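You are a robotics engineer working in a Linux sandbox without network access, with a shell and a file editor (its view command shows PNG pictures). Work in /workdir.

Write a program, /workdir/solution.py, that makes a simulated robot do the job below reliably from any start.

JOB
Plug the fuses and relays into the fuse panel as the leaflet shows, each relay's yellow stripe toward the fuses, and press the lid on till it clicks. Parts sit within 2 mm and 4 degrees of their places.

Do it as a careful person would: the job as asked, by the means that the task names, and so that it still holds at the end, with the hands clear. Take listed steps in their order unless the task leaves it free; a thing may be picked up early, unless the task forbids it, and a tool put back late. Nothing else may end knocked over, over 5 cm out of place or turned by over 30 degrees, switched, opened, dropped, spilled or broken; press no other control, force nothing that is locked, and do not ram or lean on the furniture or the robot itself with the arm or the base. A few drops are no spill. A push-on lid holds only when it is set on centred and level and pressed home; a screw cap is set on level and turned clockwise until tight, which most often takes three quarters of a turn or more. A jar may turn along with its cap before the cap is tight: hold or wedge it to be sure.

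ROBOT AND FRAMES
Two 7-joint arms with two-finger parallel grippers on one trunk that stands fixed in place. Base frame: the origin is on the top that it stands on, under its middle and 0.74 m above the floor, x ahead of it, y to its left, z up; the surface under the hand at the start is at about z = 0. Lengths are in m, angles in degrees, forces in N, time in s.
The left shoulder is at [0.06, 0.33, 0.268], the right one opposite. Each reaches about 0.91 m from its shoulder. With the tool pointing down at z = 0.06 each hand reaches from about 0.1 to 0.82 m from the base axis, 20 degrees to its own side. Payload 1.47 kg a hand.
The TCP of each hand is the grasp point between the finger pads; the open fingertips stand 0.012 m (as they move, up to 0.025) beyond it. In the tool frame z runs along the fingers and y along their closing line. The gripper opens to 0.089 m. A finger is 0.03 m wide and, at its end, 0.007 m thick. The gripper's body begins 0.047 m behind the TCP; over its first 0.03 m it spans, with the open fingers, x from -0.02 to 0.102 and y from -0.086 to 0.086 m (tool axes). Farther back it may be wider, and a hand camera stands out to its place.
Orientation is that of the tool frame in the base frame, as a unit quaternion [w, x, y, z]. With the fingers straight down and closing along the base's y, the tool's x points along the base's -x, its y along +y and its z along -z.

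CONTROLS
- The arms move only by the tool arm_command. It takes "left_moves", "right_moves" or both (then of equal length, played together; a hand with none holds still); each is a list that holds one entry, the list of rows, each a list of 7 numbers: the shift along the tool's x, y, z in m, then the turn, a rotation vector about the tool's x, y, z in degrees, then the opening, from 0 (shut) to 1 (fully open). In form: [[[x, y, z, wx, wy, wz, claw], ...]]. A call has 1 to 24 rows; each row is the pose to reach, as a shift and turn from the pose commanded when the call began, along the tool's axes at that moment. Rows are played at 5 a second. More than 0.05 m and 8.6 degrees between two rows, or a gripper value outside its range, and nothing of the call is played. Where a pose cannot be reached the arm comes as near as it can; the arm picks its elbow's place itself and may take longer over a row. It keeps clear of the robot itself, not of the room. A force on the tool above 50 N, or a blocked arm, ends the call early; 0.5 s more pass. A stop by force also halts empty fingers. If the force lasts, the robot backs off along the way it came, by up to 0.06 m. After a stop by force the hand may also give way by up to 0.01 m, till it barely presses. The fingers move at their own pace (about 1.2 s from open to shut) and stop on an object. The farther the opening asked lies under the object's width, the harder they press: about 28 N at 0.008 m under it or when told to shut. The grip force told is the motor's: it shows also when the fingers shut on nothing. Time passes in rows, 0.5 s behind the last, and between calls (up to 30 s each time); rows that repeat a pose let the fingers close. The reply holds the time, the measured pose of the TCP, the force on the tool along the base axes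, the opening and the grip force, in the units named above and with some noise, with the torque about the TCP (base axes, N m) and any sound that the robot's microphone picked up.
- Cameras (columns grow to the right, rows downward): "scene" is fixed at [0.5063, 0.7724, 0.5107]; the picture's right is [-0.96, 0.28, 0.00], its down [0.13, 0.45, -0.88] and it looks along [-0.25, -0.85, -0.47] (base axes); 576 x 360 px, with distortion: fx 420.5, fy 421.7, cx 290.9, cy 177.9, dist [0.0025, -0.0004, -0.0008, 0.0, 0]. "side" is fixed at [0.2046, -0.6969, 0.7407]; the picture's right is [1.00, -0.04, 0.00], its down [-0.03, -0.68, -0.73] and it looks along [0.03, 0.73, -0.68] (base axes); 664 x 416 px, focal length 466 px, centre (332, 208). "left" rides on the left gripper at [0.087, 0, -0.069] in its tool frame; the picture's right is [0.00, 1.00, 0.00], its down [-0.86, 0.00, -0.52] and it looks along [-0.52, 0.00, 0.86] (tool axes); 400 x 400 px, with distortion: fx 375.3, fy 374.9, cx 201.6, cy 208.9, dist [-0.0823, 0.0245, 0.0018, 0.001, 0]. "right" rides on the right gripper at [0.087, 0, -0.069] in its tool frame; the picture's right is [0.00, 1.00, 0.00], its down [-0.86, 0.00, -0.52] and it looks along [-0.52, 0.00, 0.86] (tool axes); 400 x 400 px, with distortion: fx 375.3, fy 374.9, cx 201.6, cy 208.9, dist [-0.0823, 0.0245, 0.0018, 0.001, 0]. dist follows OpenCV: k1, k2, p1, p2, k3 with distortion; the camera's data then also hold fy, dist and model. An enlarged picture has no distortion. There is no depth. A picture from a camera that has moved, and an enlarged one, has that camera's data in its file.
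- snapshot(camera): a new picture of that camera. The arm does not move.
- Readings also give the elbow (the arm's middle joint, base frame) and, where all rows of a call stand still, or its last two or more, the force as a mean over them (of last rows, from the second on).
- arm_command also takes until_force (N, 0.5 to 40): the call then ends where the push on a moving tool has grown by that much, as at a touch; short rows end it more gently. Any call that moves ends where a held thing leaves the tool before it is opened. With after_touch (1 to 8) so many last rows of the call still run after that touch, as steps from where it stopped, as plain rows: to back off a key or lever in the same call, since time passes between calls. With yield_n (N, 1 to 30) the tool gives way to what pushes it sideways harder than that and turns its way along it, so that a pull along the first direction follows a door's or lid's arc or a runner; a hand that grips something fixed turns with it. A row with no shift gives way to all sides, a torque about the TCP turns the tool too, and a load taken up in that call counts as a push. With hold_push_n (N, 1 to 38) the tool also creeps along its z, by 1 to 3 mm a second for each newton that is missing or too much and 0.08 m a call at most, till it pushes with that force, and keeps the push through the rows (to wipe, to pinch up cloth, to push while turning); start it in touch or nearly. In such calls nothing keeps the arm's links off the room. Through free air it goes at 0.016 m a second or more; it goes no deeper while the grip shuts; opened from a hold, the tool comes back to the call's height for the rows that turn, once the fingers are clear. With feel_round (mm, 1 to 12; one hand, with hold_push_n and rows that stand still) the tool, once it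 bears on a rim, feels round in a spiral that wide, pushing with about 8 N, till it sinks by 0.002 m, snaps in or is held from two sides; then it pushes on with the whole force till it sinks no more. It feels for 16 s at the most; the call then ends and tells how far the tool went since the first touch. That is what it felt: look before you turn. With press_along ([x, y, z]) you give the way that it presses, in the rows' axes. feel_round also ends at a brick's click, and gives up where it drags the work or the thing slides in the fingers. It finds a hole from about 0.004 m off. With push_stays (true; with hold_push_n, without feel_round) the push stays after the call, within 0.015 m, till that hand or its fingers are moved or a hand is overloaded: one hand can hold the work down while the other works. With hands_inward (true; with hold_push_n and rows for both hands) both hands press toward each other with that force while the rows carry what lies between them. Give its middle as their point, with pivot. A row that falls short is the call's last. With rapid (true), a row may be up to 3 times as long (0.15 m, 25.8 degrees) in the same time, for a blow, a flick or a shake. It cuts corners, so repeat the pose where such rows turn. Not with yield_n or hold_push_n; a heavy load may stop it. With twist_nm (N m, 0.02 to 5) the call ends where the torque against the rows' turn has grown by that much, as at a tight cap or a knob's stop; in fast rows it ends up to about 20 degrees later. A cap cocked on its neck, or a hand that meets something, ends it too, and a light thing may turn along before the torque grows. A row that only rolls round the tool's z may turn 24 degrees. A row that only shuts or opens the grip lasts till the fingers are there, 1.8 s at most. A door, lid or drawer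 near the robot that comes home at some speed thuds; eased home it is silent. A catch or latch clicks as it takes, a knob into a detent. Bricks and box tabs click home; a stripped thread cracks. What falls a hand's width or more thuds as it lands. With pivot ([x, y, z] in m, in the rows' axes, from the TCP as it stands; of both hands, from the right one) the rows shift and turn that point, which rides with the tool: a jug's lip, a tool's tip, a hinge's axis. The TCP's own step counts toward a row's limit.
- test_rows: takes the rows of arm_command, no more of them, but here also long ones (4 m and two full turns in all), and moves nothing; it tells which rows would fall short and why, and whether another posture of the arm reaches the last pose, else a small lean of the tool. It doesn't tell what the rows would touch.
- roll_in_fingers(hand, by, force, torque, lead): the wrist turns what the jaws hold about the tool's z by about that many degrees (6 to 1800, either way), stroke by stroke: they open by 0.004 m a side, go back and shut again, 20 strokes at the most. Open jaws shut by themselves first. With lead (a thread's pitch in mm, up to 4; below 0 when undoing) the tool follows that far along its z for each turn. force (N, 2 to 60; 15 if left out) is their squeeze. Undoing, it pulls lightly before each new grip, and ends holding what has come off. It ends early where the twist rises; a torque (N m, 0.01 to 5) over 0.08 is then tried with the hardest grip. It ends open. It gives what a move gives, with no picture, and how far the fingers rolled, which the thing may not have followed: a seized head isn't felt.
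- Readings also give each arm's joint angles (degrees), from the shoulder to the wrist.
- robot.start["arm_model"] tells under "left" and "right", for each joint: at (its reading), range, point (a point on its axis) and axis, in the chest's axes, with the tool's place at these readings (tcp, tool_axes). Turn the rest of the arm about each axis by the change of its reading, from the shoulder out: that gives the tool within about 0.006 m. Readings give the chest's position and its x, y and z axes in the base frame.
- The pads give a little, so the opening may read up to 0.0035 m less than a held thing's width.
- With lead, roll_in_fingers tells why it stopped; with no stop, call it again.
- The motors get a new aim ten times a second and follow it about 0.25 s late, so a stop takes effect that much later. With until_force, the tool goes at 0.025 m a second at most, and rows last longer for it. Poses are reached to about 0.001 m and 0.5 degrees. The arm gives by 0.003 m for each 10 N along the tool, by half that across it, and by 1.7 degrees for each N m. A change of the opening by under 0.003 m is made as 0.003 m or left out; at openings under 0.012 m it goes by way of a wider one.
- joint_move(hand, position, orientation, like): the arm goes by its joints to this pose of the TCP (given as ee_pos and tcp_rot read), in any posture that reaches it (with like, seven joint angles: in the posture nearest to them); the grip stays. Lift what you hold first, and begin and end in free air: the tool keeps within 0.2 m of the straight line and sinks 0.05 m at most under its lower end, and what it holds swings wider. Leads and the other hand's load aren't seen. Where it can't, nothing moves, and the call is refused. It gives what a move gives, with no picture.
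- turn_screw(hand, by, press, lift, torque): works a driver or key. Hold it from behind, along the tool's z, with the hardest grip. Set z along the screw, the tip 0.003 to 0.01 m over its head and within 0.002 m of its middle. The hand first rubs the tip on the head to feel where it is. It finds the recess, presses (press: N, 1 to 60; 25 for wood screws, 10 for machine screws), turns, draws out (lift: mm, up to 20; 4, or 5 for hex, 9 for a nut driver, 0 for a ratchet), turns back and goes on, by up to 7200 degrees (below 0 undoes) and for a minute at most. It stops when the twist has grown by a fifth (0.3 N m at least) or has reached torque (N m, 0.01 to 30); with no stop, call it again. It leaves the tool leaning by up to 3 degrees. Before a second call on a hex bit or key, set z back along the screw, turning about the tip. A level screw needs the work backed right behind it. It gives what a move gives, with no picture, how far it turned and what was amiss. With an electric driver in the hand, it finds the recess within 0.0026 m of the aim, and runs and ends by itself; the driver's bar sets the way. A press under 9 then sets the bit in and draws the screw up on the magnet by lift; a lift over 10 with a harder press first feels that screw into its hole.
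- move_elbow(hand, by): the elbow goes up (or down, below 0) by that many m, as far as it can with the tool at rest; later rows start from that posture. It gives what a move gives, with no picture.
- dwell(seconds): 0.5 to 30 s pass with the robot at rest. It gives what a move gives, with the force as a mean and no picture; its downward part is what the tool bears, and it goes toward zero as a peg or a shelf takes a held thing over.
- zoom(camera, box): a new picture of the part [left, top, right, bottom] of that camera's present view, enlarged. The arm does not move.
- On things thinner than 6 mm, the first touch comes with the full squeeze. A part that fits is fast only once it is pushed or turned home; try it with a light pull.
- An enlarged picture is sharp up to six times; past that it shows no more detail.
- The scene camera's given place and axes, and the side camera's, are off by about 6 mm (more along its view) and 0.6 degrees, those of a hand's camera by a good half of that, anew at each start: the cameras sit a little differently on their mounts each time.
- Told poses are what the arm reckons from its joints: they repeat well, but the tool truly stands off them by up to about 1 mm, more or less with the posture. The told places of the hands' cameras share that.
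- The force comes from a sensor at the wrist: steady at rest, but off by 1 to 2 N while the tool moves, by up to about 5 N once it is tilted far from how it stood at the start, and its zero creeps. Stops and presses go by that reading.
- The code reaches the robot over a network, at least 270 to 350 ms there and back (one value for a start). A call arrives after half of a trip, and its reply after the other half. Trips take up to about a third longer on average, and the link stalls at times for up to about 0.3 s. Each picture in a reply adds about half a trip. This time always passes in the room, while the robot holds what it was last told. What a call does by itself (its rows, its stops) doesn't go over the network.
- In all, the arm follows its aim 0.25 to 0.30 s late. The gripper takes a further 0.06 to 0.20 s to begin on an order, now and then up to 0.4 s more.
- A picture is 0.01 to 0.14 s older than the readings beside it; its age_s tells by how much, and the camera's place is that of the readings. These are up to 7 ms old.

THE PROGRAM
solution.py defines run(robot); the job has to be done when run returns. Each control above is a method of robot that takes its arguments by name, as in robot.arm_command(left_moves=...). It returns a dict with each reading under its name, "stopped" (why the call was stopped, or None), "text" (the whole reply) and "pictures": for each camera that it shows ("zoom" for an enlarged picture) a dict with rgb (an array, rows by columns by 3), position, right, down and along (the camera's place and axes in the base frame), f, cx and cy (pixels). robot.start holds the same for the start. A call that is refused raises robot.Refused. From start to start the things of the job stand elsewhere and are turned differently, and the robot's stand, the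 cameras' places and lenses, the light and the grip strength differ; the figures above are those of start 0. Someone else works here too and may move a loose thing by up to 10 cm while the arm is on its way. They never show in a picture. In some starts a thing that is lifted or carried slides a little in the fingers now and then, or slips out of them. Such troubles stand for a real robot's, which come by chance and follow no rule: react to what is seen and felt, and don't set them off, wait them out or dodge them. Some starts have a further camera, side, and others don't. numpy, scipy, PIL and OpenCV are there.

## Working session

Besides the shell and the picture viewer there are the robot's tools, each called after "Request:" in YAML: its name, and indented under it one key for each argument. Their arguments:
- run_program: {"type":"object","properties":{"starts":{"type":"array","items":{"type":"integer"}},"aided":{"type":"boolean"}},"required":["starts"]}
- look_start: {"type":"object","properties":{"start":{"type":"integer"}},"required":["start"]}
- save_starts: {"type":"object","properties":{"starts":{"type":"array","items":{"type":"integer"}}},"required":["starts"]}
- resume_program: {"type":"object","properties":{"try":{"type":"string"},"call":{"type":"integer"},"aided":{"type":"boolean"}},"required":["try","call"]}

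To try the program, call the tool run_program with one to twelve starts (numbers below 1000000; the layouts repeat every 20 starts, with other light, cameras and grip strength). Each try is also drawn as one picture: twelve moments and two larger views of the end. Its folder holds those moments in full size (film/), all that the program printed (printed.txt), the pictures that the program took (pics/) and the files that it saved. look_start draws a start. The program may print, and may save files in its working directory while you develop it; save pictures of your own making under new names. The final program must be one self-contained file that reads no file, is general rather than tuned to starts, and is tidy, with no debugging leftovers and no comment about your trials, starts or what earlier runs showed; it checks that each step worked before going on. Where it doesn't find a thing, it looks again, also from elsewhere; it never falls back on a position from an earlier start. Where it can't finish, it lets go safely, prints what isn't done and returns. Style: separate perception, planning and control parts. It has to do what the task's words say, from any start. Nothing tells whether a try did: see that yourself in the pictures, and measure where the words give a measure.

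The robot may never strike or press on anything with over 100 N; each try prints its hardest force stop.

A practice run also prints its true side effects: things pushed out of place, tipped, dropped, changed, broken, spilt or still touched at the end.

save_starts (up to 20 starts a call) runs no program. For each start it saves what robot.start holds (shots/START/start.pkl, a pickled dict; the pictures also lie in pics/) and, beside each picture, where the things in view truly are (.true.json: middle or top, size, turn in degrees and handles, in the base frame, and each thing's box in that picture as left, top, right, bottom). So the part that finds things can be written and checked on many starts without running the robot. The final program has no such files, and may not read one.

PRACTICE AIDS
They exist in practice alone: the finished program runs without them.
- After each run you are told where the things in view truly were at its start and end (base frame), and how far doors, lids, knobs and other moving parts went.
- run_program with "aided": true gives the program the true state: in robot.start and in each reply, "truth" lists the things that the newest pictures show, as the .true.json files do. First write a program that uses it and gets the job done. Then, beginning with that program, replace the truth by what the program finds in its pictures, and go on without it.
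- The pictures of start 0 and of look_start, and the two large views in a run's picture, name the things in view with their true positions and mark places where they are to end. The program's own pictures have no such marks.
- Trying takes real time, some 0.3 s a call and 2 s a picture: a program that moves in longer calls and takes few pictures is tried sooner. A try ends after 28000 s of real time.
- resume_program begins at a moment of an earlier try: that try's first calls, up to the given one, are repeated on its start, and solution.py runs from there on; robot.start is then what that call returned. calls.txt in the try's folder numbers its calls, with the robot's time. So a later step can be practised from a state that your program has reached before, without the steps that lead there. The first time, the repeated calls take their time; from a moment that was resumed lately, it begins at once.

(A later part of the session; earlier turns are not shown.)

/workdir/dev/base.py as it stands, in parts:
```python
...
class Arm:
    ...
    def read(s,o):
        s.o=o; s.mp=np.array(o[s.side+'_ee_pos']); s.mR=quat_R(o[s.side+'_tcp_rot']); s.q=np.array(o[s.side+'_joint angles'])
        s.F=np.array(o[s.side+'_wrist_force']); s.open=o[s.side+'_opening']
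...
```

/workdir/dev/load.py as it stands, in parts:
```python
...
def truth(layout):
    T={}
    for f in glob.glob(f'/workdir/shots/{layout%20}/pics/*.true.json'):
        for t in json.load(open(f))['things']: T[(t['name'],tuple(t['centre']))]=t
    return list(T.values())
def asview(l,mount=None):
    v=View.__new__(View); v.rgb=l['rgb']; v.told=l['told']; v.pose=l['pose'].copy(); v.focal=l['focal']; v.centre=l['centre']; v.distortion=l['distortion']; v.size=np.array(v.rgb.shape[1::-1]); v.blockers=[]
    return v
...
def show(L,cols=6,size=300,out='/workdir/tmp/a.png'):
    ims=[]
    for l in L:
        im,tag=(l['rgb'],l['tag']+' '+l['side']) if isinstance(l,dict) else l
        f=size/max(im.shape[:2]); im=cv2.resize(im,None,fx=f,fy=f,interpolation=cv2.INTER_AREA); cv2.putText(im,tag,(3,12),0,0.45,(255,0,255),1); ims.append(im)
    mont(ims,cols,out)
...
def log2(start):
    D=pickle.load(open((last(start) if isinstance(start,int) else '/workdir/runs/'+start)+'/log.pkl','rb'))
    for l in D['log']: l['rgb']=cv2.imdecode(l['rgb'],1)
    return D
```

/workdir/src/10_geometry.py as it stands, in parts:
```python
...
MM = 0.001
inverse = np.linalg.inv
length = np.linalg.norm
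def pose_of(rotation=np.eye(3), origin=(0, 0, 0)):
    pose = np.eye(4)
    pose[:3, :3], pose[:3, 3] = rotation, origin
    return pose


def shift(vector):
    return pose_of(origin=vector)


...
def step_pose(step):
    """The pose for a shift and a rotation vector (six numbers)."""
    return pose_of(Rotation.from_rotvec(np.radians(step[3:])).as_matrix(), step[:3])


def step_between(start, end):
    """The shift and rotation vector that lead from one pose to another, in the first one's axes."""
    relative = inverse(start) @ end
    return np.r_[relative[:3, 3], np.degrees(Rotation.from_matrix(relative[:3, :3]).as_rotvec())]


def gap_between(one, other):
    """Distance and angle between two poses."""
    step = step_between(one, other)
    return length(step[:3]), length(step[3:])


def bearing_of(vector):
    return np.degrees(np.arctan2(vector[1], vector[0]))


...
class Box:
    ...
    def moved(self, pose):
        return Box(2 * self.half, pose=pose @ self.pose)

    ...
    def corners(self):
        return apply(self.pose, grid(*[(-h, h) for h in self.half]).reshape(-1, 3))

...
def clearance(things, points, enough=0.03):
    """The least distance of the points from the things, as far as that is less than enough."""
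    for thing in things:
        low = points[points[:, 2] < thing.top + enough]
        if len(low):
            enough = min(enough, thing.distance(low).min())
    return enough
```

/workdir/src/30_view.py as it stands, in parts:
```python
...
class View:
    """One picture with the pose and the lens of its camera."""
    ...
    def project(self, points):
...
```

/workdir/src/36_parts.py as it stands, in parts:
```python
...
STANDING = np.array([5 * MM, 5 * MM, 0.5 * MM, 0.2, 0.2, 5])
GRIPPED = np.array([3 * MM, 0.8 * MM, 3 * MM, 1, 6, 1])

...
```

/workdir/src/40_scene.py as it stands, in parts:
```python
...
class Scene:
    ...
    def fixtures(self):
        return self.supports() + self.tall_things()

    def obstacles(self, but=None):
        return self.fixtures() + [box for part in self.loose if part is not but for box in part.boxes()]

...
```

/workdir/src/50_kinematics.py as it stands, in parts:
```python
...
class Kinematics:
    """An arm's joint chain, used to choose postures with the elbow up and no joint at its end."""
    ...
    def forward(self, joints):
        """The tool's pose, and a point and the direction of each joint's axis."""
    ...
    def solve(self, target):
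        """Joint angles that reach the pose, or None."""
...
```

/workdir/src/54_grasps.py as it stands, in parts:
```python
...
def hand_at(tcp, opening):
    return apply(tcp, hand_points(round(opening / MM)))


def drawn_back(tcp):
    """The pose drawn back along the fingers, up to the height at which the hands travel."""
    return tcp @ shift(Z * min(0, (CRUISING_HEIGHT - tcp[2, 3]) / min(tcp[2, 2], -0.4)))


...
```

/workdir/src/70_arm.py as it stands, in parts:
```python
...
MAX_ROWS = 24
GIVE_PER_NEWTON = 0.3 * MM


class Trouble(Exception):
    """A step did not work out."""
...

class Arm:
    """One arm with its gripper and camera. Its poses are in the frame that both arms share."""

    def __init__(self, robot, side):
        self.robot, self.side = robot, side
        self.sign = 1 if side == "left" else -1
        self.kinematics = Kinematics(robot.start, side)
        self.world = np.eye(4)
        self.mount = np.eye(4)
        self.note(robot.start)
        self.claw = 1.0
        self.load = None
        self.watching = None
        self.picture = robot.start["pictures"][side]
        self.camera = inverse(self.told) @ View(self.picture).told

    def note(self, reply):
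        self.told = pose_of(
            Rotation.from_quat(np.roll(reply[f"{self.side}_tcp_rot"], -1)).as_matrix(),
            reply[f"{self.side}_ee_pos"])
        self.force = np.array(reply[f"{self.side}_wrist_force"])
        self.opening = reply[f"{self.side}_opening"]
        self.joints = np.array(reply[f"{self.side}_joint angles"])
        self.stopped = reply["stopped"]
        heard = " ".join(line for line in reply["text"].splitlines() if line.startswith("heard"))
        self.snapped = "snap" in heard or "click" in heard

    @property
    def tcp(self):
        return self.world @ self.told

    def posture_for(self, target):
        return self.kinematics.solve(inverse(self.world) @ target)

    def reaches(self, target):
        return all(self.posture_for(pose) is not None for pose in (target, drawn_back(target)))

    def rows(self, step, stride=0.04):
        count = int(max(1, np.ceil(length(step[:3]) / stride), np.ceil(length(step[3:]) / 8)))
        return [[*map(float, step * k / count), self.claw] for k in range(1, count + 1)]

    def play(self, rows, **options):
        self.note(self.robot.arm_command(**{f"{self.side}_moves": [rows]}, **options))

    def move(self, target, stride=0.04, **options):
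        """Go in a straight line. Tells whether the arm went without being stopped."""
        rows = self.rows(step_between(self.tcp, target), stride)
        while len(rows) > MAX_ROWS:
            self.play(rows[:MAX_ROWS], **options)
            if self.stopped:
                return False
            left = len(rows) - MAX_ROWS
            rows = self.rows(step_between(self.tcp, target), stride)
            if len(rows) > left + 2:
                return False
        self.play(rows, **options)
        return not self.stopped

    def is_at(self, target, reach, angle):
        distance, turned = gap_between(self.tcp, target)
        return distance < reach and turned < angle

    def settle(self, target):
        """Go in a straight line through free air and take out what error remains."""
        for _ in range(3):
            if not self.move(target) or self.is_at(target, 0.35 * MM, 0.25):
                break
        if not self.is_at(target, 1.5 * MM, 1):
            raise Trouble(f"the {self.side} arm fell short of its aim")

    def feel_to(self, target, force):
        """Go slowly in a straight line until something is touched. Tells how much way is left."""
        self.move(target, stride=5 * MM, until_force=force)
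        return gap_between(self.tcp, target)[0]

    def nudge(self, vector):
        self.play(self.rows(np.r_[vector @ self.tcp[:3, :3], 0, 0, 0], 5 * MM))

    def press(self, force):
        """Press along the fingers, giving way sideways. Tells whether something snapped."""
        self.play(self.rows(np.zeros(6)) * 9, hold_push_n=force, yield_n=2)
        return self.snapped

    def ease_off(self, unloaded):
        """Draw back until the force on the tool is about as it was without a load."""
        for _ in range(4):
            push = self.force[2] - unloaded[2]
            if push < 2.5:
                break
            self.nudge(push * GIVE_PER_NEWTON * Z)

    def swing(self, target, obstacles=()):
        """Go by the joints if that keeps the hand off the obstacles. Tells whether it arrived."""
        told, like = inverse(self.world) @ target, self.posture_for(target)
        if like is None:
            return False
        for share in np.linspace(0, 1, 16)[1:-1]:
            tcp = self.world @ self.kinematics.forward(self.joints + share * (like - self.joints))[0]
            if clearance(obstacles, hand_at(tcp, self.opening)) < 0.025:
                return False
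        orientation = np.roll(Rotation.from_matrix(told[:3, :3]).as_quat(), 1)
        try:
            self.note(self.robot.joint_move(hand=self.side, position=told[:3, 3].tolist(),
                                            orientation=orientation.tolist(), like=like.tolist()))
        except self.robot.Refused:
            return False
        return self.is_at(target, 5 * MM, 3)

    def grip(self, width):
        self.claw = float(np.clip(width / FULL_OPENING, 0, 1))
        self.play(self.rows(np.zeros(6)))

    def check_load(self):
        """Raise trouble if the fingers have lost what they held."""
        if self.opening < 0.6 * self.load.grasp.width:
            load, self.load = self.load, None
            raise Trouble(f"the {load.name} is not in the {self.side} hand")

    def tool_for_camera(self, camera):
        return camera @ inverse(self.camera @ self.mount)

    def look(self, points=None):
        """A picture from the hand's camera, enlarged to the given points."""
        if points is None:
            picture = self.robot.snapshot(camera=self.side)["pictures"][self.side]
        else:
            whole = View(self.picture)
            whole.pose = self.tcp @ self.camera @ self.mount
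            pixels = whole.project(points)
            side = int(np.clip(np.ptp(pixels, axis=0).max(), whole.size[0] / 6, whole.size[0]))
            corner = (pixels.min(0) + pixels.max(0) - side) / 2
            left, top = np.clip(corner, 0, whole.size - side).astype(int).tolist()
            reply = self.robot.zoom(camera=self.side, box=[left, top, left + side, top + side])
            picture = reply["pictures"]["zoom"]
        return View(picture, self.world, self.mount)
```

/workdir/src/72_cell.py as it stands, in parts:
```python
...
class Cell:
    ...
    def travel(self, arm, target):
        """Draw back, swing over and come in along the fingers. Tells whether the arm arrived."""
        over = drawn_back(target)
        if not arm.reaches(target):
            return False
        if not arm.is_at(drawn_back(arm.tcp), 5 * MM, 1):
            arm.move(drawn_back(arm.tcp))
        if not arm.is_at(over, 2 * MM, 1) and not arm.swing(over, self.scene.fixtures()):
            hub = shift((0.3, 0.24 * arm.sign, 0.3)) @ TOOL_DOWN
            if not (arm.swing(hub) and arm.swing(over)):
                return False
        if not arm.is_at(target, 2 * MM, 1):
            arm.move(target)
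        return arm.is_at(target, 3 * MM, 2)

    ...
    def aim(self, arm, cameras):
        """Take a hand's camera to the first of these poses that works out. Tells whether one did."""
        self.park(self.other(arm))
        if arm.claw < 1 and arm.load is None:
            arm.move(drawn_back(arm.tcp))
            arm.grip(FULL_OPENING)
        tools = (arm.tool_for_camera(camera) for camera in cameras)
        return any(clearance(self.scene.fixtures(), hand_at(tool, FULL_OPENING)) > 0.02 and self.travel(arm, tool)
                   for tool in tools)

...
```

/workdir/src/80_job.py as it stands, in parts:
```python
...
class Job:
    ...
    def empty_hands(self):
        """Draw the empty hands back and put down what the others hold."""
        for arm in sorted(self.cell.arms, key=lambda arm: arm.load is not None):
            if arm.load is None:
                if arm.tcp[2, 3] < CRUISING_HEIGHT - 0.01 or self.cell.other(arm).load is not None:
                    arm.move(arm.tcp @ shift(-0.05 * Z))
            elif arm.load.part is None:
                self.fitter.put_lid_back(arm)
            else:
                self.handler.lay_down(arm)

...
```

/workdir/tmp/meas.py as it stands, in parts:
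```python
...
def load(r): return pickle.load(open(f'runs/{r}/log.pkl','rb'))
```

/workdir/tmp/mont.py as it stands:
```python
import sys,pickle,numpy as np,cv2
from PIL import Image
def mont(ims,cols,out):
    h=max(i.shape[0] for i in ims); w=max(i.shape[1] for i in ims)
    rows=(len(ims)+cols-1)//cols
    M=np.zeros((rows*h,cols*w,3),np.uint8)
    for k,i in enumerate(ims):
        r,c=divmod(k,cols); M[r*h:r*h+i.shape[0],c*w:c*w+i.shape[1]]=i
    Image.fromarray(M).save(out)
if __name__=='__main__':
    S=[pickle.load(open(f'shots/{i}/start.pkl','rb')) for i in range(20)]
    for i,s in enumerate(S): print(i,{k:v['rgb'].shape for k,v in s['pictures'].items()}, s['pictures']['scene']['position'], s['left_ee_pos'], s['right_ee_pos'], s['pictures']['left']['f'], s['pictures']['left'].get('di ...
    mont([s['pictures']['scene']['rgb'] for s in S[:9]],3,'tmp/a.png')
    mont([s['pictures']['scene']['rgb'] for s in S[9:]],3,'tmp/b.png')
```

```bash
cd /workdir && cat runs/012_start17/printed.txt | head -30; grep -v '~ \|picture\|fit_part\|refit' runs/012_start17/trace.txt | awk '$1>=150' | cut -c1-170 | head -120
```

```text
R2: the pins did not find their slots
R2: the relay is not in the right hand
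R2: the relay did not snap home
R2: the left arm fell short of its aim
there is no place to lay the relay down
R2: there is no place to lay the relay down
there is no place to lay the relay down
R2: there is no place to lay the relay down
there is no place to lay the relay down
R2: there is no place to lay the relay down
there is no place to lay the relay down
Giving up: R2 failed 7 times. Not done: R2, R3, R4, F1, F2, F3, F4, F5, F6, lid.
there is no place to lay the relay down
left ['R2', 'R3', 'R4', 'F1', 'F2', 'F3', 'F4', 'F5', 'F6', 'lid'] calls 556 pics 118 t 921.6 cpu 76
 151  294.6         = True
 151  294.6       = [right,G(c0.3 w28 o41)]
 153  298.5     = right
 153  298.5     choose_part(R2) = [relay@[412, -114, 14],relay@[213, -87, 14],7.019]
 153  298.5     hand_over(right)
 157  306.0       fit_held([v43], relay, P[300.1, 0.2, 180.0][-101.0, 101.0, 41.7], P[-3.9, 0.0, 15.8][-69.2, 69.1, -69.1]) = [0.7675,P[-4.7, -0.7, 20.3][-81.5, 80.3, -60
 157  306.0       find_stripe(v43, P[300.8, 17.9, 168.9][118.6, -0.2, -1.1]) = P[300.8, 17.9, 168.9][118.6, -0.2, -1.1]
 162  314.4     = left
 162  314.4   = left
 162  314.4   plug(left, R2)
 166  326.4     line_up(left, right, P[334.8, 73.0, 82.0][180.0, -0.1, 0.0])
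 171  329.6       fit_held([v44,v45], relay, P[335.1, 72.4, 119.6][0.0, 179.9, -0.4], P[0.5, 0.0, 37.3][0.0, 0.0, 180.0]) = [0.6172,P[0.3, 0.4, 34.1][-6.1, -0.7, 179.8]]
 176  334.4       fit_held([v46,v47], relay, P[337.9, 72.5, 115.9][-0.2, -176.3, -0.4], P[0.3, 0.4, 34.1][-6.1, -0.7, 179.8]) = [0.548,P[0.0, 0.8, 33.9][6.4, 1.3, -179.5]
 176  334.4     feel_in(left, P[337.2, 71.8, 70.8][0.4, -175.9, -1.2], 0.012, [[0,0]])
 181  341.5     = False
 181  341.5     line_up(left, right, P[334.8, 73.0, 82.0][180.0, -0.1, 0.0])
 186  344.7       fit_held([v48,v49], relay, P[336.2, 71.7, 115.5][0.7, -176.2, -1.2], P[0.0, 0.8, 33.9][6.4, 1.3, -179.5]) = [0.5233,P[-0.7, 1.8, 34.3][3.1, 2.3, -179.4]
 186  344.7     feel_in(left, P[335.3, 70.3, 71.3][0.7, -178.0, -2.3], 0.012, [11])
 240  408.4     = False
 240  408.4   !! plug: the pins did not find their slots
 240  408.4   recover()
 241  409.7     lay_down(left)
 248  424.9   fetch(R2)
 248  424.9     choose(R2)
 248  424.9       survey([0.411, 0.05, 0.037])
 252  430.1         fit_lid([v50], P[551.9, -109.0, 0.0][0.0, 0.0, 59.8]) = [P[561.6, -102.3, 0.0][0.0, 0.0, 66.6],0.1061]
 252  430.1         fit_lid([v50], P[435.7, 67.6, 0.0][0.0, 0.0, -2.3]) = [P[435.6, 66.5, -0.6][0.0, 0.0, -1.7],0.7242]
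 252  430.1         fit_lid([v50], P[293.0, 137.6, 0.0][0.0, 0.0, 89.5]) = [P[281.6, 140.3, 0.0][-0.0, -0.0, 87.6],0.2545]
 253  430.1         fit_lid([v51], P[435.6, 66.5, -0.6][0.0, 0.0, -1.7]) = [P[435.8, 66.2, -1.4][0.1, 0.0, -1.7],0.8854]
 274  484.8       choose_part(R2) = [relay@[441, -276, 14],relay@[212, -86, 14],6.295]
 274  484.8     = relay@[441, -276, 14]
 274  484.8     pick(relay@[441, -276, 14], [G(c0.3 w28 o41)])
 274  484.8       reach_for(relay@[441, -276, 14], [G(c0.3 w28 o41)])
 279  496.8         confirm(right, relay@[441, -276, 14])
 280  496.8         come_down(right, P[436.7, -291.0, 30.2][108.8, -143.4, -0.0])
 283  502.5         = True
 283  502.5       = [right,G(c0.3 w28 o41)]
 284  504.1     !! pick: the relay is not in the right hand
 284  504.1   !! fetch: the relay is not in the right hand
 284  504.1   recover()
 286  507.0   fetch(R2)
 286  507.0     choose(R2)
 286  507.0       survey([0.411, 0.05, 0.037])
 290  515.6         fit_lid([v66], P[435.8, 67.2, 0.0][0.0, 0.0, -1.8]) = [P[435.9, 66.2, -0.5][0.0, 0.0, -1.6],0.7242]
 291  515.6         fit_lid([v67], P[435.9, 66.2, -0.5][0.0, 0.0, -1.6]) = [P[435.9, 66.4, -1.1][0.1, 0.0, -1.7],0.8834]
 308  548.1       choose_part(R2) = [relay@[476, -218, 14],relay@[212, -86, 14],7.817]
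 308  548.1     = relay@[476, -218, 14]
 308  548.1     pick(relay@[476, -218, 14], [G(c0.3 w28 o41)])
 308  548.1       reach_for(relay@[476, -218, 14], [G(c0.3 w28 o41)])
 313  569.6         confirm(right, relay@[476, -218, 14])
 314  569.6         come_down(right, P[473.4, -233.9, 30.2][-114.1, 139.2, -0.0])
 317  575.5         = True
 317  575.5       = [right,G(c0.3 w28 o41)]
 319  579.0     = right
 319  579.0     choose_part(R2) = [relay@[477, -217, 14],relay@[212, -86, 14],7.508]
 319  579.0     hand_over(right)
 323  586.2       fit_held([v80], relay, P[299.3, -0.3, 180.2][-100.7, 101.2, 41.9], P[-3.5, -0.0, 16.5][127.5, -0.3, 127.0]) = [0.8538,P[-3.5, -0.5, 14.5][-127.9, -0.2, 
 323  586.2       find_stripe(v80, P[299.8, 12.4, 172.4][100.7, 100.1, -43.1]) = P[299.8, 12.4, 172.4][100.7, 100.1, -43.1]
 328  594.4     = left
 328  594.4   = left
 328  594.4   plug(left, R2)
 332  601.7     line_up(left, right, P[334.8, 73.0, 82.0][180.0, -0.1, 0.0])
 335  602.7       fit_held([v81,v82], relay, P[334.8, 72.4, 120.5][-127.2, -127.2, -0.2], P[0.6, 0.0, 38.3][0.0, 0.0, 90.0]) = [0.7246,P[-1.0, 0.4, 37.8][-3.2, -5.4, 90.7
 340  607.3       fit_held([v83,v84], relay, P[333.5, 70.7, 119.2][-124.4, -125.8, -7.8], P[-1.0, 0.4, 37.8][-3.2, -5.4, 90.7]) = [0.7141,P[-1.4, 0.5, 38.1][-4.0, -7.1, 9
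 340  607.3     feel_in(left, P[333.0, 69.7, 75.0][-123.1, -125.9, -9.8], 0.012, [[0,0]])
 345  614.5     = False
 345  614.5     line_up(left, right, P[334.8, 73.0, 82.0][180.0, -0.1, 0.0])
 350  617.6       fit_held([v85,v86], relay, P[333.6, 69.3, 120.3][-123.0, -126.0, -10.1], P[-1.4, 0.5, 38.1][-4.0, -7.1, 91.2]) = [0.7076,P[1.7, 0.5, 36.9][6.3, 3.1, 91.
 355  622.4       fit_held([v87,v88], relay, P[333.7, 74.3, 118.3][121.8, 124.9, -4.5], P[1.7, 0.5, 36.9][6.3, 3.1, 91.3]) = [0.8184,P[-0.2, 0.6, 37.7][-0.1, -3.4, 92.0]]
 360  627.1       fit_held([v89,v90], relay, P[333.2, 72.0, 119.8][-125.0, -128.9, -5.0], P[-0.2, 0.6, 37.7][-0.1, -3.4, 92.0]) = [0.742,P[-1.4, 0.6, 38.0][-2.7, -6.5, 91
 360  627.1     feel_in(left, P[332.6, 70.6, 74.9][-123.3, -127.5, -9.0], 0.012, [11])
 379  651.1     = True
 379  651.1     press_home(left, [-0.2, 0.0, 0.1])
 382  657.4     = False
 388  664.3     press_head(left, P[334.8, 73.0, 62.0][180.0, -0.1, 0.0])
 391  668.8       press_home(left, [-0.2, 0.0, 0.1])
 394  675.2       = False
 399  681.1     = False
 399  681.1   !! plug: the relay did not snap home
 399  681.1   recover()
 400  682.3   fetch(R2)
 400  682.3     choose(R2)
 400  682.3       survey([0.411, 0.05, 0.037])
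 405  694.7         fit_lid([v91], P[435.9, 67.4, 0.0][0.0, 0.0, -3.3]) = [P[435.8, 66.6, -0.6][0.0, 0.0, -1.6],0.7148]
 406  694.7         fit_lid([v92], P[435.8, 66.6, -0.6][0.0, 0.0, -1.6]) = [P[436.0, 67.0, -1.0][0.1, 0.0, -1.7],0.891]
 443  782.3       choose_part(R2) = [relay@[213, -86, 14],relay@[322, 91, 57],5.105]
 443  782.3       inspect(relay@[322, 91, 57])
 448  797.4       = True
 448  797.4       survey([0.411, 0.05, 0.037])
 448  797.4       choose_part(R2) = [relay@[213, -86, 14],relay@[326, 92, 60],5.105]
 448  797.4     = relay@[213, -86, 14]
 448  797.4     pick(relay@[213, -86, 14], [G(c0.3 w28 o41)])
 448  797.4       reach_for(relay@[213, -86, 14], [G(c0.3 w28 o41)])
 452  805.9         confirm(right, relay@[213, -86, 14])
 453  805.9         come_down(right, P[214.0, -102.3, 30.1][132.5, -121.8, 0.0])
 456  811.5         = True
 456  811.5       = [right,G(c0.3 w28 o41)]
 458  815.2     = right
 458  815.2     choose_part(R2) = [relay@[213, -86, 14],relay@[326, 92, 60],4.269]
 458  815.2     hand_over(right)
 462  822.4       fit_held([v117], relay, P[300.0, -0.1, 180.2][-101.0, 100.8, 41.7], P[-4.4, 0.1, 16.7][-69.5, 69.1, -68.9]) = [0.8401,P[-2.9, -0.6, 15.9][-68.9, 67.7, -
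 462  822.4       find_stripe(v117, P[300.6, 13.1, 171.0][136.1, -0.3, -1.1]) = P[300.6, 13.1, 171.0][136.1, -0.3, -1.1]
 467  830.9     = left
 467  830.9   = left
 467  830.9   plug(left, R2)
 471  843.0     line_up(left, right, P[334.8, 73.0, 82.0][180.0, -0.1, 0.0])
 474  846.1     !! line_up: the left arm fell short of its aim
 474  846.1   !! plug: the left arm fell short of its aim
 474  846.1   recover()
 475  847.4     lay_down(left)
 485  857.0     !! lay_down: there is no place to lay the relay down
 486  858.6   lay_down(left)
 495  865.4   !! lay_down: there is no place to lay the relay down
 495  865.4   recover()
 496  867.0     lay_down(left)
 505  873.7     !! lay_down: there is no place to lay the relay down
 506  875.3   lay_down(left)
 515  882.1   !! lay_down: there is no place to lay the relay down
 515  882.1   recover()
 516  883.7     lay_down(left)
```

```bash
cd /workdir && cat runs/014_start10/printed.txt | cut -c1-400 | head -60; tail -40 runs/014_start10/solution.py
```

```text
4.0, 122.4, -4.5, 42.8, -119.6]
left_elbow: [0.136, 0.224, 0.5349]
right_ee_pos: [0.3095, -0.297, 0.2359]
right_tcp_rot: [0.169, -0.686, 0.688, 0.166]
right_wrist_force: [-0.5, 1.2, 0.2]
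right_torque: [-0.22, -0.1, -0.01]
right_opening: 0.0888
right_finger_force: 0.0
right_joint angles: [-11.6, -43.1, -3.9, 154.0, 24.5, 77.2, 68.5]
right_elbow: [-0.0992, -0.3011, 0.5181]
left joints allow a turn about the tool's z of: [60.0, -340.0]
chest position: [-0.0001, 0.0, 0.2679]
chest axes: [[1.0, 0.0, 0.0], [0.0, 1.0, 0.0], [0.0, 0.0, 1.0]]
stopped in row 4 (left hand): the force on the tool changed by as much as was asked; the commanded pose now lies on the row's line, as far along as the tool got
up 526.2 [332.5 -74.7  83.7] [0.4, -4.3, -1.8] [-0.32, -0.07, -0.02] []
up 527.4 [331.8 -74.   85.2] [-0.2, 0.5, 0.2] [-0.08, -0.02, 0.0] ['stops so far: 1, the hardest at 50 N', 'stopped in row 1 (left hand): the force on the tool passed its limit at 50 N (the readings are from after the stop); the commanded pose is now the measured one']
up 528.5 [332.1 -74.   86.6] [-0.3, 0.8, -0.2] [-0.11, -0.04, 0.0] ['stops so far: 1, the hardest at 50 N']
up 529.5 [332.2 -74.1  87.8] [-0.3, 0.3, -0.2] [-0.04, -0.04, 0.0] ['stops so far: 1, the hardest at 50 N']
up 530.5 [332.3 -74.1  88.3] [-0.2, 0.5, -0.2] [-0.06, -0.03, -0.01] ['stops so far: 1, the hardest at 50 N']
up 531.6 [331.9 -74.   89.5] [-0.2, 0.4, -0.3] [-0.05, -0.03, -0.01] ['stops so far: 1, the hardest at 50 N']
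side 532.7 [334.8 -73.7  90.1] [-0.2, 0.5, -0.1] [-0.07, -0.04, 0.0] ['stops so far: 1, the hardest at 50 N']
down 534.2 [334.5 -74.2  85.1] [0.0, -0.1, 0.3] [-0.01, -0.04, 0.0] ['stops so far: 1, the hardest at 50 N', "stopped in row 3 (left hand): the force on the tool changed by as much as was asked; the commanded pose now lies on the row's line, as far along as the tool got"]
feel 539.6 [332.8 -76.   77. ] [0.3, 0.4, 0.1] [-0.06, -0.03, -0.01] ['the left tool went since the first touch: [-0.002, -0.001, -0.0082]', 'stops so far: 1, the hardest at 50 N', 'stopped in row 5 (left hand): it sank and bears again, or is held from two sides; the commanded pose is now the measured one']
press 542.2 [333.4 -75.   72.5] [-2.2, 2.1, 36.1] [-0.14, 0.05, 0.0] ['heard: snap', 'stops so far: 1, the hardest at 50 N']
ease 544.9 [333.3 -74.8  72.5] [-0.6, -0.9, 2.3] [-0.29, 0.04, 0.02] ['stops so far: 1, the hardest at 50 N']
open 546.5 [333.4 -73.7  71.2] [0.1, 0.6, 0.2] [-0.08, 0.02, 0.0] ['stops so far: 1, the hardest at 50 N']
up 547.6 [332.3 -75.  101.6] [-0.1, 0.5, 0.6] [-0.07, -0.02, -0.01] ['stops so far: 1, the hardest at 50 N']
np.set_printoptions(precision=4,suppress=True,linewidth=150)
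def jm(A,K,p,R,seed=None):
    pref=np.array([0,0,0,100,0,80,0.]); W=np.array([0,0,1,0,.3,0,0])
    seed=np.array([40,0,0,110,0,80,-140.]) if seed is None else seed
    q,e=K.ik(np.array(p),R,seed,pref,W)
    o=A.r.joint_move(hand=A.side,position=[float(v) for v in p],orientation=R_quat(R),like=[float(v) for v in q])
    A.read(o); A.p=np.array(p,float); A.R=R
    if 0: print('jm',A.side,np.round(q),np.round(A.q),A.mp-A.p,o['stopped'])
def campose(target,R,dist):
    return np.array(target)-R@CAM_A*dist-R@CAM_P
LOG=[]
def shot(robot,A,tag,box=None,cam=None):
    cam=cam or A.side
    o=robot.snapshot(camera=cam) if box is None else robot.zoom(camera=cam,box=[int(b) for b in box])
    pic=list(o['pictures'].values())[0]
    LOG.append((tag,cam,pic,{k:v for k,v in o.items() if k not in('pictures','text')}))
    pickle.dump(LOG,open('log.pkl','wb'))
    return pic
def far(robot,tag,cam,P,half=40):
    uv=View(robot.start['pictures'][cam]).project(np.array(P)); shot(robot,None,tag,[uv[0]-half,uv[1]-half,uv[0]+half,uv[1]+half],cam)
KNOWN=('time_s','left','right','chest')
def st(A,tag=''):
    o=A.o
    print(tag,A.side,o['time_s'],'err',np.round((A.mp-A.p)*1000,1),'z',A.mp[2],'F',A.F,'T',o[A.side+'_torque'],'open',A.open,o[A.side+'_finger_force'],[l[:150] for l in o['text'].split('\n') if not l.startswith(KNOWN)])
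def grip(A,w):
    o=A.go(A.p,claw=min(1,w/0.089)); return o
def frame(x,z): x=np.array(x,float); z=np.array(z,float); return np.c_[x,np.cross(z,x),z]
def run(robot):
    print(robot.start['text'][-700:])
    def call(tag,rows,**k):
        o=robot.arm_command(left_moves=[rows],**k)
        print(tag,o['time_s'],np.round(np.array(o['left_ee_pos'])*1000,1),o['left_wrist_force'],o['left_torque'],[l[:330] for l in o['text'].splitlines() if not l.startswith(('time','left','right','chest','head'))])
    for k in range(6): call('up',[[0,0,-0.001,0,0,0,0]])
    call('side',[[-0.002,0,0,0,0,0,0]])
    call('down',[[0,0,0.005*k,0,0,0,0] for k in(1,2,3)],until_force=4)
    call('feel',[[0,0,0,0,0,0,0]]*5,hold_push_n=37,feel_round=4)
    call('press',[[0,0,0,0,0,0,0]]*9,hold_push_n=37,yield_n=2)
    call('ease',[[0,0,0,0,0,0,0]]*9,hold_push_n=1,yield_n=1)
    call('open',[[0,0,0,0,0,0,0.034/0.089]])
    call('up',[[0,0,-0.03,0,0,0,0.034/0.089]])
```

```bash
cd /workdir && awk '$1>=467 && $1<=486' runs/012_start17/trace.txt | cut -c1-210; grep -n "^47[0-9]\b" runs/012_start17/calls.txt | cut -c1-260 | head; grep -h "fit_held" runs/012_start{6,10}/trace.txt | sed 's/.*fit_held(\(\[[^]]*\]\), \([a-z]*\), P[^P]*, /\1 \2 /' | cut -c1-150
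```

```text
 467  830.9       ~ a right [300.5, -64.7, 243.0] F[-0.3, -0.8, -0.4] o44.0 
 467  830.9     = left
 467  830.9   = left
 467  830.9   plug(left, R2)
 468  832.8     ~ a right [300.6, -64.6, 242.9] F[-0.4, -1.0, -0.2] o88.3 
 469  834.4     ~ j right [311.6, -204.4, 236.2] F[-0.5, -0.8, 0.3] o88.3  
 470  841.7     ~ j left [335.2, 73.8, 179.7] F[0.1, 0.1, 0.1] o28.0  
 471  843.0     ~ a left [335.5, 73.1, 122.7] F[-0.2, -0.7, 4.0] o28.0 
 471  843.0     line_up(left, right, P[334.8, 73.0, 82.0][180.0, -0.1, 0.0])
 472  844.0       ~ a left [335.6, 72.9, 122.6] F[-0.2, -1.5, 7.1] o28.0 
 473  845.1       ~ a left [334.7, 73.4, 122.8] F[1.2, -0.4, 9.4] o28.0 
 474  846.1       ~ a left [335.6, 72.8, 122.8] F[0.9, -1.9, 11.9] o28.0 
 474  846.1     !! line_up: the left arm fell short of its aim
 474  846.1   !! plug: the left arm fell short of its aim
 474  846.1   recover()
 475  847.4     ~ a right [311.1, -226.5, 281.3] F[-0.4, -0.7, 0.1] o88.3 
 475  847.4     lay_down(left)
 476  849.6       ~ j right [240.0, -541.4, 319.2] F[-0.5, -0.9, -0.1] o88.3  
 477  850.9       ~ a left [332.7, 75.3, 172.9] F[0.0, -0.4, -0.1] o28.0 
 478  852.6       ~ j left [299.5, 241.1, 300.3] F[0.1, 0.0, -0.4] o28.0  
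 479  852.6       ~ joint_move left REFUSED it found no way there; nothing moved
 480  854.1       ~ j left [299.7, 240.8, 300.3] F[0.1, 0.0, -0.4] o28.0  
 481  854.1       ~ joint_move left REFUSED it found no way there; nothing moved
 482  855.6       ~ j left [299.7, 240.8, 300.3] F[0.0, 0.0, -0.3] o28.0  
 483  855.6       ~ joint_move left REFUSED it found no way there; nothing moved
 484  857.0       ~ j left [299.7, 240.8, 300.3] F[0.1, -0.1, -0.3] o28.0  
 485  857.0       ~ joint_move left REFUSED it found no way there; nothing moved
 485  857.0     !! lay_down: there is no place to lay the relay down
 486  858.6   ~ a right [240.8, -540.9, 369.5] F[-0.6, -0.7, -0.5] o88.3 
 486  858.6   lay_down(left)
470:470 841.7 s joint_move
471:471 843.0 s arm_command
472:472 844.0 s arm_command
473:473 845.1 s arm_command
474:474 846.1 s arm_command
475:475 847.4 s arm_command
476:476 849.6 s joint_move
477:477 850.9 s arm_command
478:478 852.6 s joint_move
479:479 854.1 s joint_move
[v61] relay P[-4.0, 0.1, 16.7][-69.3, 69.0, -69.1]) = [0.7638,P[-2.3, 0.0, 16.7][-69.4, 68.8, -69.2]]
[v62,v63] relay P[0.6, 0.0, 39.7][0.0, 0.0, 180.0]) = [0.7967,P[0.0, 0.5, 37.6][-1.1, 1.9, -179.9]]
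[v68] relay P[-4.0, -0.0, 15.5][-69.5, 69.3, -69.4]) = [0.6743,P[-3.9, -0.2, 15.5][-69.2, 68.7, -69.7]]
[v69,v70] relay P[0.2, 0.0, 38.0][0.0, 0.0, 180.0]) = [0.7643,P[0.0, 1.0, 36.1][0.1, 2.5, -179.9]]
[v71,v72] relay P[0.0, 1.0, 36.1][0.1, 2.5, -179.9]) = [0.7481,P[-0.1, 0.7, 36.5][-0.3, 3.4, -179.9]]
[v77] relay P[-4.6, -0.1, 16.1][-68.8, 69.6, -69.5]) = [0.791,P[-2.7, -0.2, 15.7][-69.1, 69.5, -69.5]]
[v78,v79] relay P[0.0, 0.0, 38.7][0.0, 0.0, 180.0]) = [0.7589,P[-0.8, 0.3, 36.0][-1.0, 1.5, -179.9]]
[v84] relay P[-4.1, -0.1, 16.9][-69.3, 69.7, -69.5]) = [0.7122,P[-4.0, -0.3, 16.4][-69.0, 69.1, -69.7]]
[v85,v86] relay P[-0.1, 0.0, 37.9][0.0, 0.0, 180.0]) = [0.7233,P[-0.8, 0.5, 36.3][-0.4, 1.4, -179.9]]
[v93] fuse P[-5.3, 0.0, 22.4][-69.3, 69.2, -69.0]) = [0.937,P[-3.0, 0.1, 21.4][-69.0, 69.0, -69.3]]
[v94,v95] fuse P[0.1, 0.0, 38.6][0.0, 0.0, 0.0]) = [0.8082,P[1.9, -0.4, 36.5][-0.0, 0.2, -0.2]]
[v96,v97] fuse P[1.9, -0.4, 36.5][-0.0, 0.2, -0.2]) = [0.7948,P[1.9, -0.4, 36.2][-0.3, 0.3, 0.1]]
[v102] fuse P[-5.8, 0.1, 21.7][-69.6, 68.9, -69.0]) = [0.9291,P[-5.5, 0.2, 20.1][-70.5, 69.5, -68.8]]
[v103,v104] fuse P[-0.1, 0.0, 36.1][0.0, 0.0, 0.0]) = [0.8206,P[1.8, -0.3, 33.5][-0.2, 0.5, 0.0]]
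[v105,v106] fuse P[1.8, -0.3, 33.5][-0.2, 0.5, 0.0]) = [0.8047,P[1.7, -0.4, 33.7][-0.5, 0.3, 0.4]]
[v108] fuse P[-5.4, 0.0, 21.6][-69.4, 69.1, -69.1]) = [0.9472,P[-2.4, 0.0, 20.2][-70.7, 70.3, -68.5]]
[v109,v110] fuse P[0.9, 0.0, 39.5][0.0, 0.0, 0.0]) = [0.8561,P[2.9, -0.5, 37.3][-0.0, -1.1, -0.0]]
[v111,v112] fuse P[2.9, -0.5, 37.3][-0.0, -1.1, -0.0]) = [0.8272,P[2.8, -0.7, 37.1][-0.0, -1.0, 0.2]]
[v117] fuse P[-6.0, -0.0, 21.6][-68.9, 69.3, -69.4]) = [0.9284,P[-4.4, 0.1, 20.7][-70.0, 70.4, -68.9]]
[v118,v119] fuse P[0.5, 0.0, 37.5][0.0, 0.0, 0.0]) = [0.8393,P[2.5, -0.6, 35.0][-0.5, 1.3, 0.2]]
[v120,v121] fuse P[2.5, -0.6, 35.0][-0.5, 1.3, 0.2]) = [0.8472,P[2.6, -0.4, 35.0][0.1, 1.4, 0.1]]
[v123] fuse P[-6.0, -0.0, 22.2][-68.9, 69.4, -69.5]) = [0.8735,P[-4.3, -0.1, 21.6][-68.6, 68.7, -69.9]]
[v124,v125] fuse P[-0.5, 0.0, 37.9][0.0, 0.0, 180.0]) = [0.8124,P[-0.9, 0.5, 35.2][0.5, -0.8, 179.9]]
[v127] fuse P[-5.0, -0.0, 21.4][-69.3, 69.5, -69.2]) = [0.949,P[-2.6, -0.0, 20.2][-69.2, 69.4, -69.4]]
[v128,v129] fuse P[0.8, 0.0, 38.8][0.0, 0.0, 0.0]) = [0.8332,P[2.5, -0.1, 37.0][0.3, 0.3, -0.5]]
[v38] relay P[-4.1, 0.0, 16.9][-69.0, 69.1, -69.2]) = [0.8173,P[-3.3, -0.2, 15.3][-69.7, 69.5, -68.6]]
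[v39,v40] relay P[0.3, 0.0, 38.2][0.0, 0.0, 180.0]) = [0.7786,P[0.8, 0.9, 36.3][-3.0, -1.7, 179.4]]
[v41,v42] relay P[0.8, 0.9, 36.3][-3.0, -1.7, 179.4]) = [0.7854,P[1.0, 0.7, 36.7][-2.6, -2.3, 179.4]]
[v48] relay P[-4.3, -0.0, 15.6][-69.0, 69.3, -69.2]) = [0.7921,P[-3.8, -0.3, 14.7][-68.8, 68.6, -69.6]]
[v49,v50] relay P[-0.0, 0.0, 37.9][0.0, 0.0, 180.0]) = [0.8415,P[-0.6, 0.7, 37.6][-0.3, 2.1, -179.8]]
[v51,v52] relay P[-0.6, 0.7, 37.6][-0.3, 2.1, -179.8]) = [0.8576,P[-1.0, 1.0, 37.9][-0.2, 2.8, -179.6]]
[v54] relay P[-4.5, -0.0, 16.6][-69.2, 69.2, -69.4]) = [0.8031,P[-3.3, -0.2, 15.3][-69.9, 69.6, -68.9]]
[v55,v56] relay P[0.1, 0.0, 38.0][0.0, 0.0, 180.0]) = [0.8191,P[-0.6, 0.8, 37.3][-1.8, 2.1, -179.8]]
[v57,v58] relay P[-0.6, 0.8, 37.3][-1.8, 2.1, -179.8]) = [0.813,P[-0.8, 0.8, 37.4][-1.5, 3.0, -179.6]]
[v63] relay P[-4.2, 0.1, 16.2][-69.4, 69.2, -69.0]) = [0.8395,P[-1.4, 0.6, 15.3][-68.6, 69.0, -69.9]]
[v64,v65] relay P[1.1, 0.0, 39.5][0.0, 0.0, 0.0]) = [0.753,P[2.7, 0.5, 37.1][1.0, -0.0, 0.2]]
[v71] fuse P[-5.5, -0.0, 21.5][-69.3, 69.6, -69.3]) = [0.9636,P[-3.5, 0.1, 20.2][-70.0, 70.4, -69.0]]
[v72,v73] fuse P[0.1, 0.0, 37.9][0.0, 0.0, 0.0]) = [0.8302,P[1.2, 0.1, 36.0][0.4, -0.2, -0.2]]
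[v75] fuse P[-5.6, 0.0, 21.8][-69.4, 69.1, -69.1]) = [0.9119,P[-4.0, 0.1, 20.5][-70.7, 70.4, -68.2]]
[v76,v77] fuse P[0.3, 0.0, 37.8][0.0, 0.0, 180.0]) = [0.8403,P[-0.8, 0.6, 37.6][2.1, -0.5, 179.6]]
[v79] fuse P[-6.4, -0.0, 21.5][-68.7, 69.3, -69.3]) = [0.9555,P[-4.0, 0.1, 20.6][-68.3, 69.1, -69.6]]
[v80,v81] fuse P[0.1, 0.0, 38.1][0.0, 0.0, 0.0]) = [0.8579,P[1.3, 0.4, 36.1][0.5, -0.3, -0.0]]
[v82,v83] fuse P[1.3, 0.4, 36.1][0.5, -0.3, -0.0]) = [0.8596,P[1.0, 0.3, 36.0][0.6, -0.8, -0.0]]
[v85] fuse P[-5.3, -0.0, 22.2][-69.2, 69.4, -69.4]) = [0.9304,P[-3.7, 0.0, 20.1][-70.8, 70.9, -68.6]]
[v86,v87] fuse P[0.4, 0.0, 37.3][0.0, 0.0, 0.0]) = [0.8499,P[1.3, 0.3, 36.1][0.6, -0.4, -0.1]]
[v89] fuse P[-6.2, 0.0, 21.9][-69.4, 69.0, -69.1]) = [0.9169,P[-4.3, 0.3, 20.0][-70.5, 70.0, -68.8]]
[v90,v91] fuse P[0.2, 0.0, 36.8][0.0, 0.0, 0.0]) = [0.8207,P[0.9, 0.4, 35.9][0.5, -0.5, 0.2]]
[v93] fuse P[-5.9, -0.0, 22.0][-69.2, 69.4, -69.3]) = [0.9057,P[-6.1, -0.1, 20.7][-69.5, 69.7, -69.0]]
[v94,v95] fuse P[-0.1, 0.0, 36.1][0.0, 0.0, 180.0]) = [0.845,P[-0.9, 0.9, 35.1][1.5, -1.1, 179.8]]
```

```bash
cd /workdir && cat > tmp/t20.py <<'E'
exec(open('dev/load.py').read())
ims=[]
for s in (6,10):
    D=log2('012_start%d'%s)
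    T=[l for l in D['log'] if 'find_trays' in l['ctx']]
    for l,t in zip(T,D['trays']):
        v=asview(l); im=v.rgb.copy()
        for box,col in ((Box((0.112,0.112,0),(0,0,0.022)),(255,0,255)),(Box((0.104,0.104,0),(0,0,0.022)),(0,0,255)),(Box((0.104,0.104,0),(0,0,0.004)),(0,255,0))):
            for p in v.project(box.moved(t).corners()): cv2.circle(im,(int(p[0]),int(p[1])),3,col,-1)
        ims.append((im,'tray'))
show(ims,4,380)
print([ (t['name'],t['size']) for t in truth(6) if 'fuse' not in t['name'] and 'relay' not in t['name']])
E
python3 tmp/t20.py
```

```text
[]
```

View /workdir/tmp/a.png

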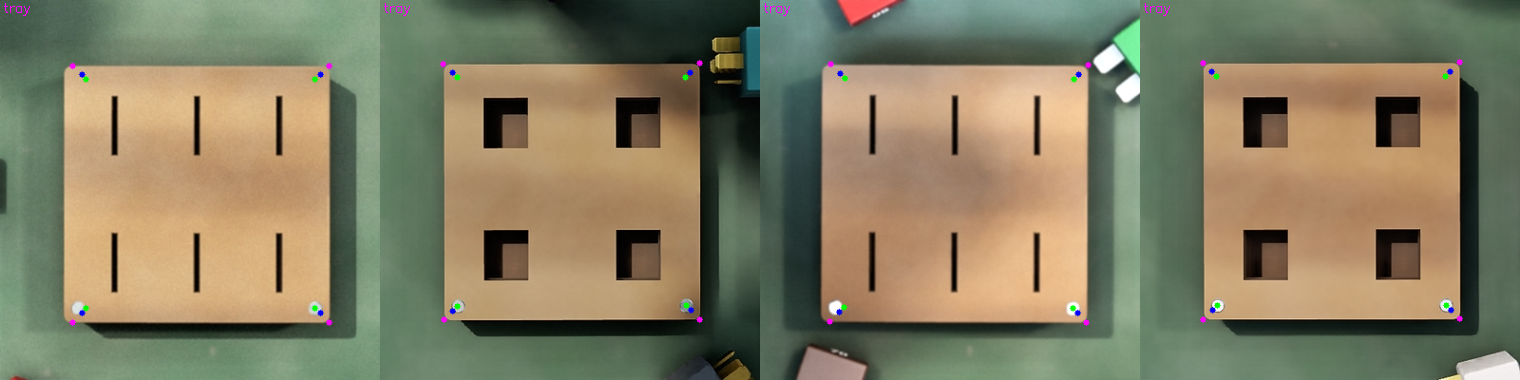

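```bash
cd /workdir && cp -r src tmp/src_v1 && python3 - <<'E'
import re
def sub(f,a,b,n=1):
    s=open(f).read(); assert s.count(a)>=1,(f,a); open(f,'w').write(s.replace(a,b) if n==0 else s.replace(a,b,n))
f='src/70_arm.py'
s=open(f).read()
i=s.index('class Arm:')
s=s[:i]+'''class Arm:
    """One arm with its gripper and camera.

    Its poses are in the frame that both arms share, except for the pose that the robot last told
    and the one that it was last ordered to, which are in the arm's own reckoning.
    """

    def __init__(self, robot, side):
        self.robot, self.side = robot, side
        self.sign = 1 if side == "left" else -1
        self.kinematics = Kinematics(robot.start, side)
        self.world = np.eye(4)
        self.mount = np.eye(4)
        self.claw = 1.0
        self.load = None
        self.watching = None
        self.snapped = False
        self.note(robot.start)
        self.picture = robot.start["pictures"][side]
        self.camera = inverse(self.told) @ View(self.picture).told

    def note(self, reply, ordered=None):
        """Take in a reply. Where the arm did not follow an order, the next starts from where it is."""
        self.told = pose_of(
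            Rotation.from_quat(np.roll(reply[f"{self.side}_tcp_rot"], -1)).as_matrix(),
            reply[f"{self.side}_ee_pos"])
        self.force = np.array(reply[f"{self.side}_wrist_force"])
        self.opening = reply[f"{self.side}_opening"]
        self.joints = np.array(reply[f"{self.side}_joint angles"])
        self.stopped = reply["stopped"]
        followed = ordered is not None and not self.stopped and is_near(self.told, ordered, 1.8 * MM, 1.2)
        self.ordered = ordered if followed else self.told
        heard = " ".join(line for line in reply["text"].splitlines() if line.startswith("heard"))
        self.snapped |= "snap" in heard or "click" in heard

    @property
    def tcp(self):
        return self.world @ self.told

    def is_at(self, target, reach, angle):
        return is_near(self.tcp, target, reach, angle)

    def posture_for(self, target):
        return self.kinematics.solve(inverse(self.world) @ target)

    def reaches(self, target):
        return all(self.posture_for(pose) is not None for pose in (target, drawn_back(target)))

    def play(self, steps, **options):
        rows = [[*map(float, step), self.claw] for step in steps]
        ordered = None if "hold_push_n" in options else self.ordered @ step_pose(steps[-1])
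        self.note(self.robot.arm_command(**{f"{self.side}_moves": [rows]}, **options), ordered)

    def move(self, target, stride=0.04, **options):
        """Go in a straight line, as far as the arm can."""
        step = step_between(self.world @ self.ordered, target)
        count = int(np.ceil(max(length(step[:3]) / stride, length(step[3:]) / 8) - 1e-3))
        for left in range(count, 0, -MAX_ROWS):
            step = step_between(self.world @ self.ordered, target) / left
            if self.stopped and left < count or length(step[:3]) > 0.05 or length(step[3:]) > 8.5:
                return
            self.play([k * step for k in range(1, min(left, MAX_ROWS) + 1)], **options)

    def move_exactly(self, target):
        for _ in range(2):
            self.move(target)
            if self.is_at(target, 1.2 * MM, 0.8):
                return
        if not self.is_at(target, 2 * MM, 1.2):
            raise Trouble(f"the {self.side} arm fell short of its aim")

    def feel_to(self, target, force):
        """Go slowly in a straight line until something is touched. Tells how much way is left."""
        self.move(target, stride=5 * MM, until_force=force)
        return gap_between(self.tcp, target)[0]

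    def nudge(self, vector):
        self.move(shift(vector) @ self.world @ self.ordered, stride=5 * MM)

    def press(self, force, give=2):
        """Press along the fingers, giving way sideways."""
        self.play(np.zeros((9, 6)), hold_push_n=force, yield_n=give)

    def ease_off(self):
        self.press(1, give=1)

    def feel_round(self, force):
        """Feel round for the way in and press on where it is found."""
        self.play(np.zeros((5, 6)), hold_push_n=force, feel_round=4)

    def swing(self, target, obstacles=()):
        """Go by the joints if that keeps the hand off the obstacles. Tells whether it arrived."""
        if self.is_at(target, 2 * MM, 1):
            return True
        told, like = inverse(self.world) @ target, self.posture_for(target)
        if like is None:
            return False
        for share in np.linspace(0, 1, 16)[1:-1]:
            tcp = self.world @ self.kinematics.forward(self.joints + share * (like - self.joints))[0]
            if clearance(obstacles, hand_at(tcp, self.opening)) < 0.025:
                return False
        orientation = np.roll(Rotation.from_matrix(told[:3, :3]).as_quat(), 1)
        try:
            self.note(self.robot.joint_move(hand=self.side, position=told[:3, 3].tolist(),
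                                            orientation=orientation.tolist(), like=like.tolist()), told)
        except self.robot.Refused:
            return False
        return self.is_at(target, 5 * MM, 3)

    def draw_back(self, stride=0.04):
        if self.tcp[2, 3] < CRUISING_HEIGHT - 5 * MM:
            self.move(drawn_back(self.tcp), stride)

    def grip(self, width):
        claw = float(np.clip(width / FULL_OPENING, 0, 1))
        if claw != self.claw:
            self.claw = claw
            self.play(np.zeros((1, 6)))

    def check_load(self):
        """Raise trouble if the fingers have lost what they held."""
        if self.opening < EMPTY_GRIP:
            load, self.load = self.load, None
            raise Trouble(f"the {load.name} is not in the {self.side} hand")

    def grips_squarely(self):
        return abs(self.opening - self.load.grasp.width) < 1.3 * MM

'''+s[s.index('    def tool_for_camera'):]
s=s.replace('GIVE_PER_NEWTON = 0.3 * MM','GIVE_PER_NEWTON = 0.3 * MM\nEMPTY_GRIP = 4 * MM')
open(f,'w').write(s)

sub('src/10_geometry.py','''def bearing_of(''','''def is_near(one, other, reach, angle):
    distance, turned = gap_between(one, other)
    return distance < reach and turned < angle


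def bearing_of(''')

f='src/72_cell.py'
sub(f,'''        if not arm.is_at(drawn_back(arm.tcp), 5 * MM, 1):
            arm.move(drawn_back(arm.tcp))
        if not arm.is_at(over, 2 * MM, 1) and not arm.swing(over, self.scene.fixtures()):
''','''        arm.draw_back()
        if not arm.swing(over, self.scene.fixtures()):
''')
sub(f,'''        if not arm.is_at(target, 2 * MM, 1):
            arm.move(target)
''','''        arm.move(target)
''')
sub(f,'''        if arm.claw < 1 and arm.load is None:
            arm.move(drawn_back(arm.tcp))
''','''        if arm.load is None:
            arm.draw_back()
''')
sub('src/36_parts.py','GRIPPED = np.array([3 * MM, 0.8 * MM, 3 * MM, 1, 6, 1])','GRIPPED = np.array([3 * MM, 0.4 * MM, 3 * MM, 0.05, 6, 0.05])')
E
grep -n "squared\|is_takeable\|taking_pose" src/*.py
```

```text
src/10_geometry.py:104:def squared(pose):
src/54_grasps.py:192:def taking_pose(giver, middle):
src/54_grasps.py:198:def is_takeable(kind, in_hand):
src/76_handling.py:130:        self.cell.go(taker, taking_pose(giver.tcp, apply(grasp.in_hand, kind.middle)) @ shift(-0.045 * Z))
src/76_handling.py:136:        if score < 0.45 or pose is None or not is_takeable(kind, grasp.in_hand):
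src/76_handling.py:139:        tcp = taking_pose(giver.tcp, apply(grasp.in_hand, kind.middle))
src/76_handling.py:144:        in_hand = squared(inverse(taker.tcp) @ pose)
```

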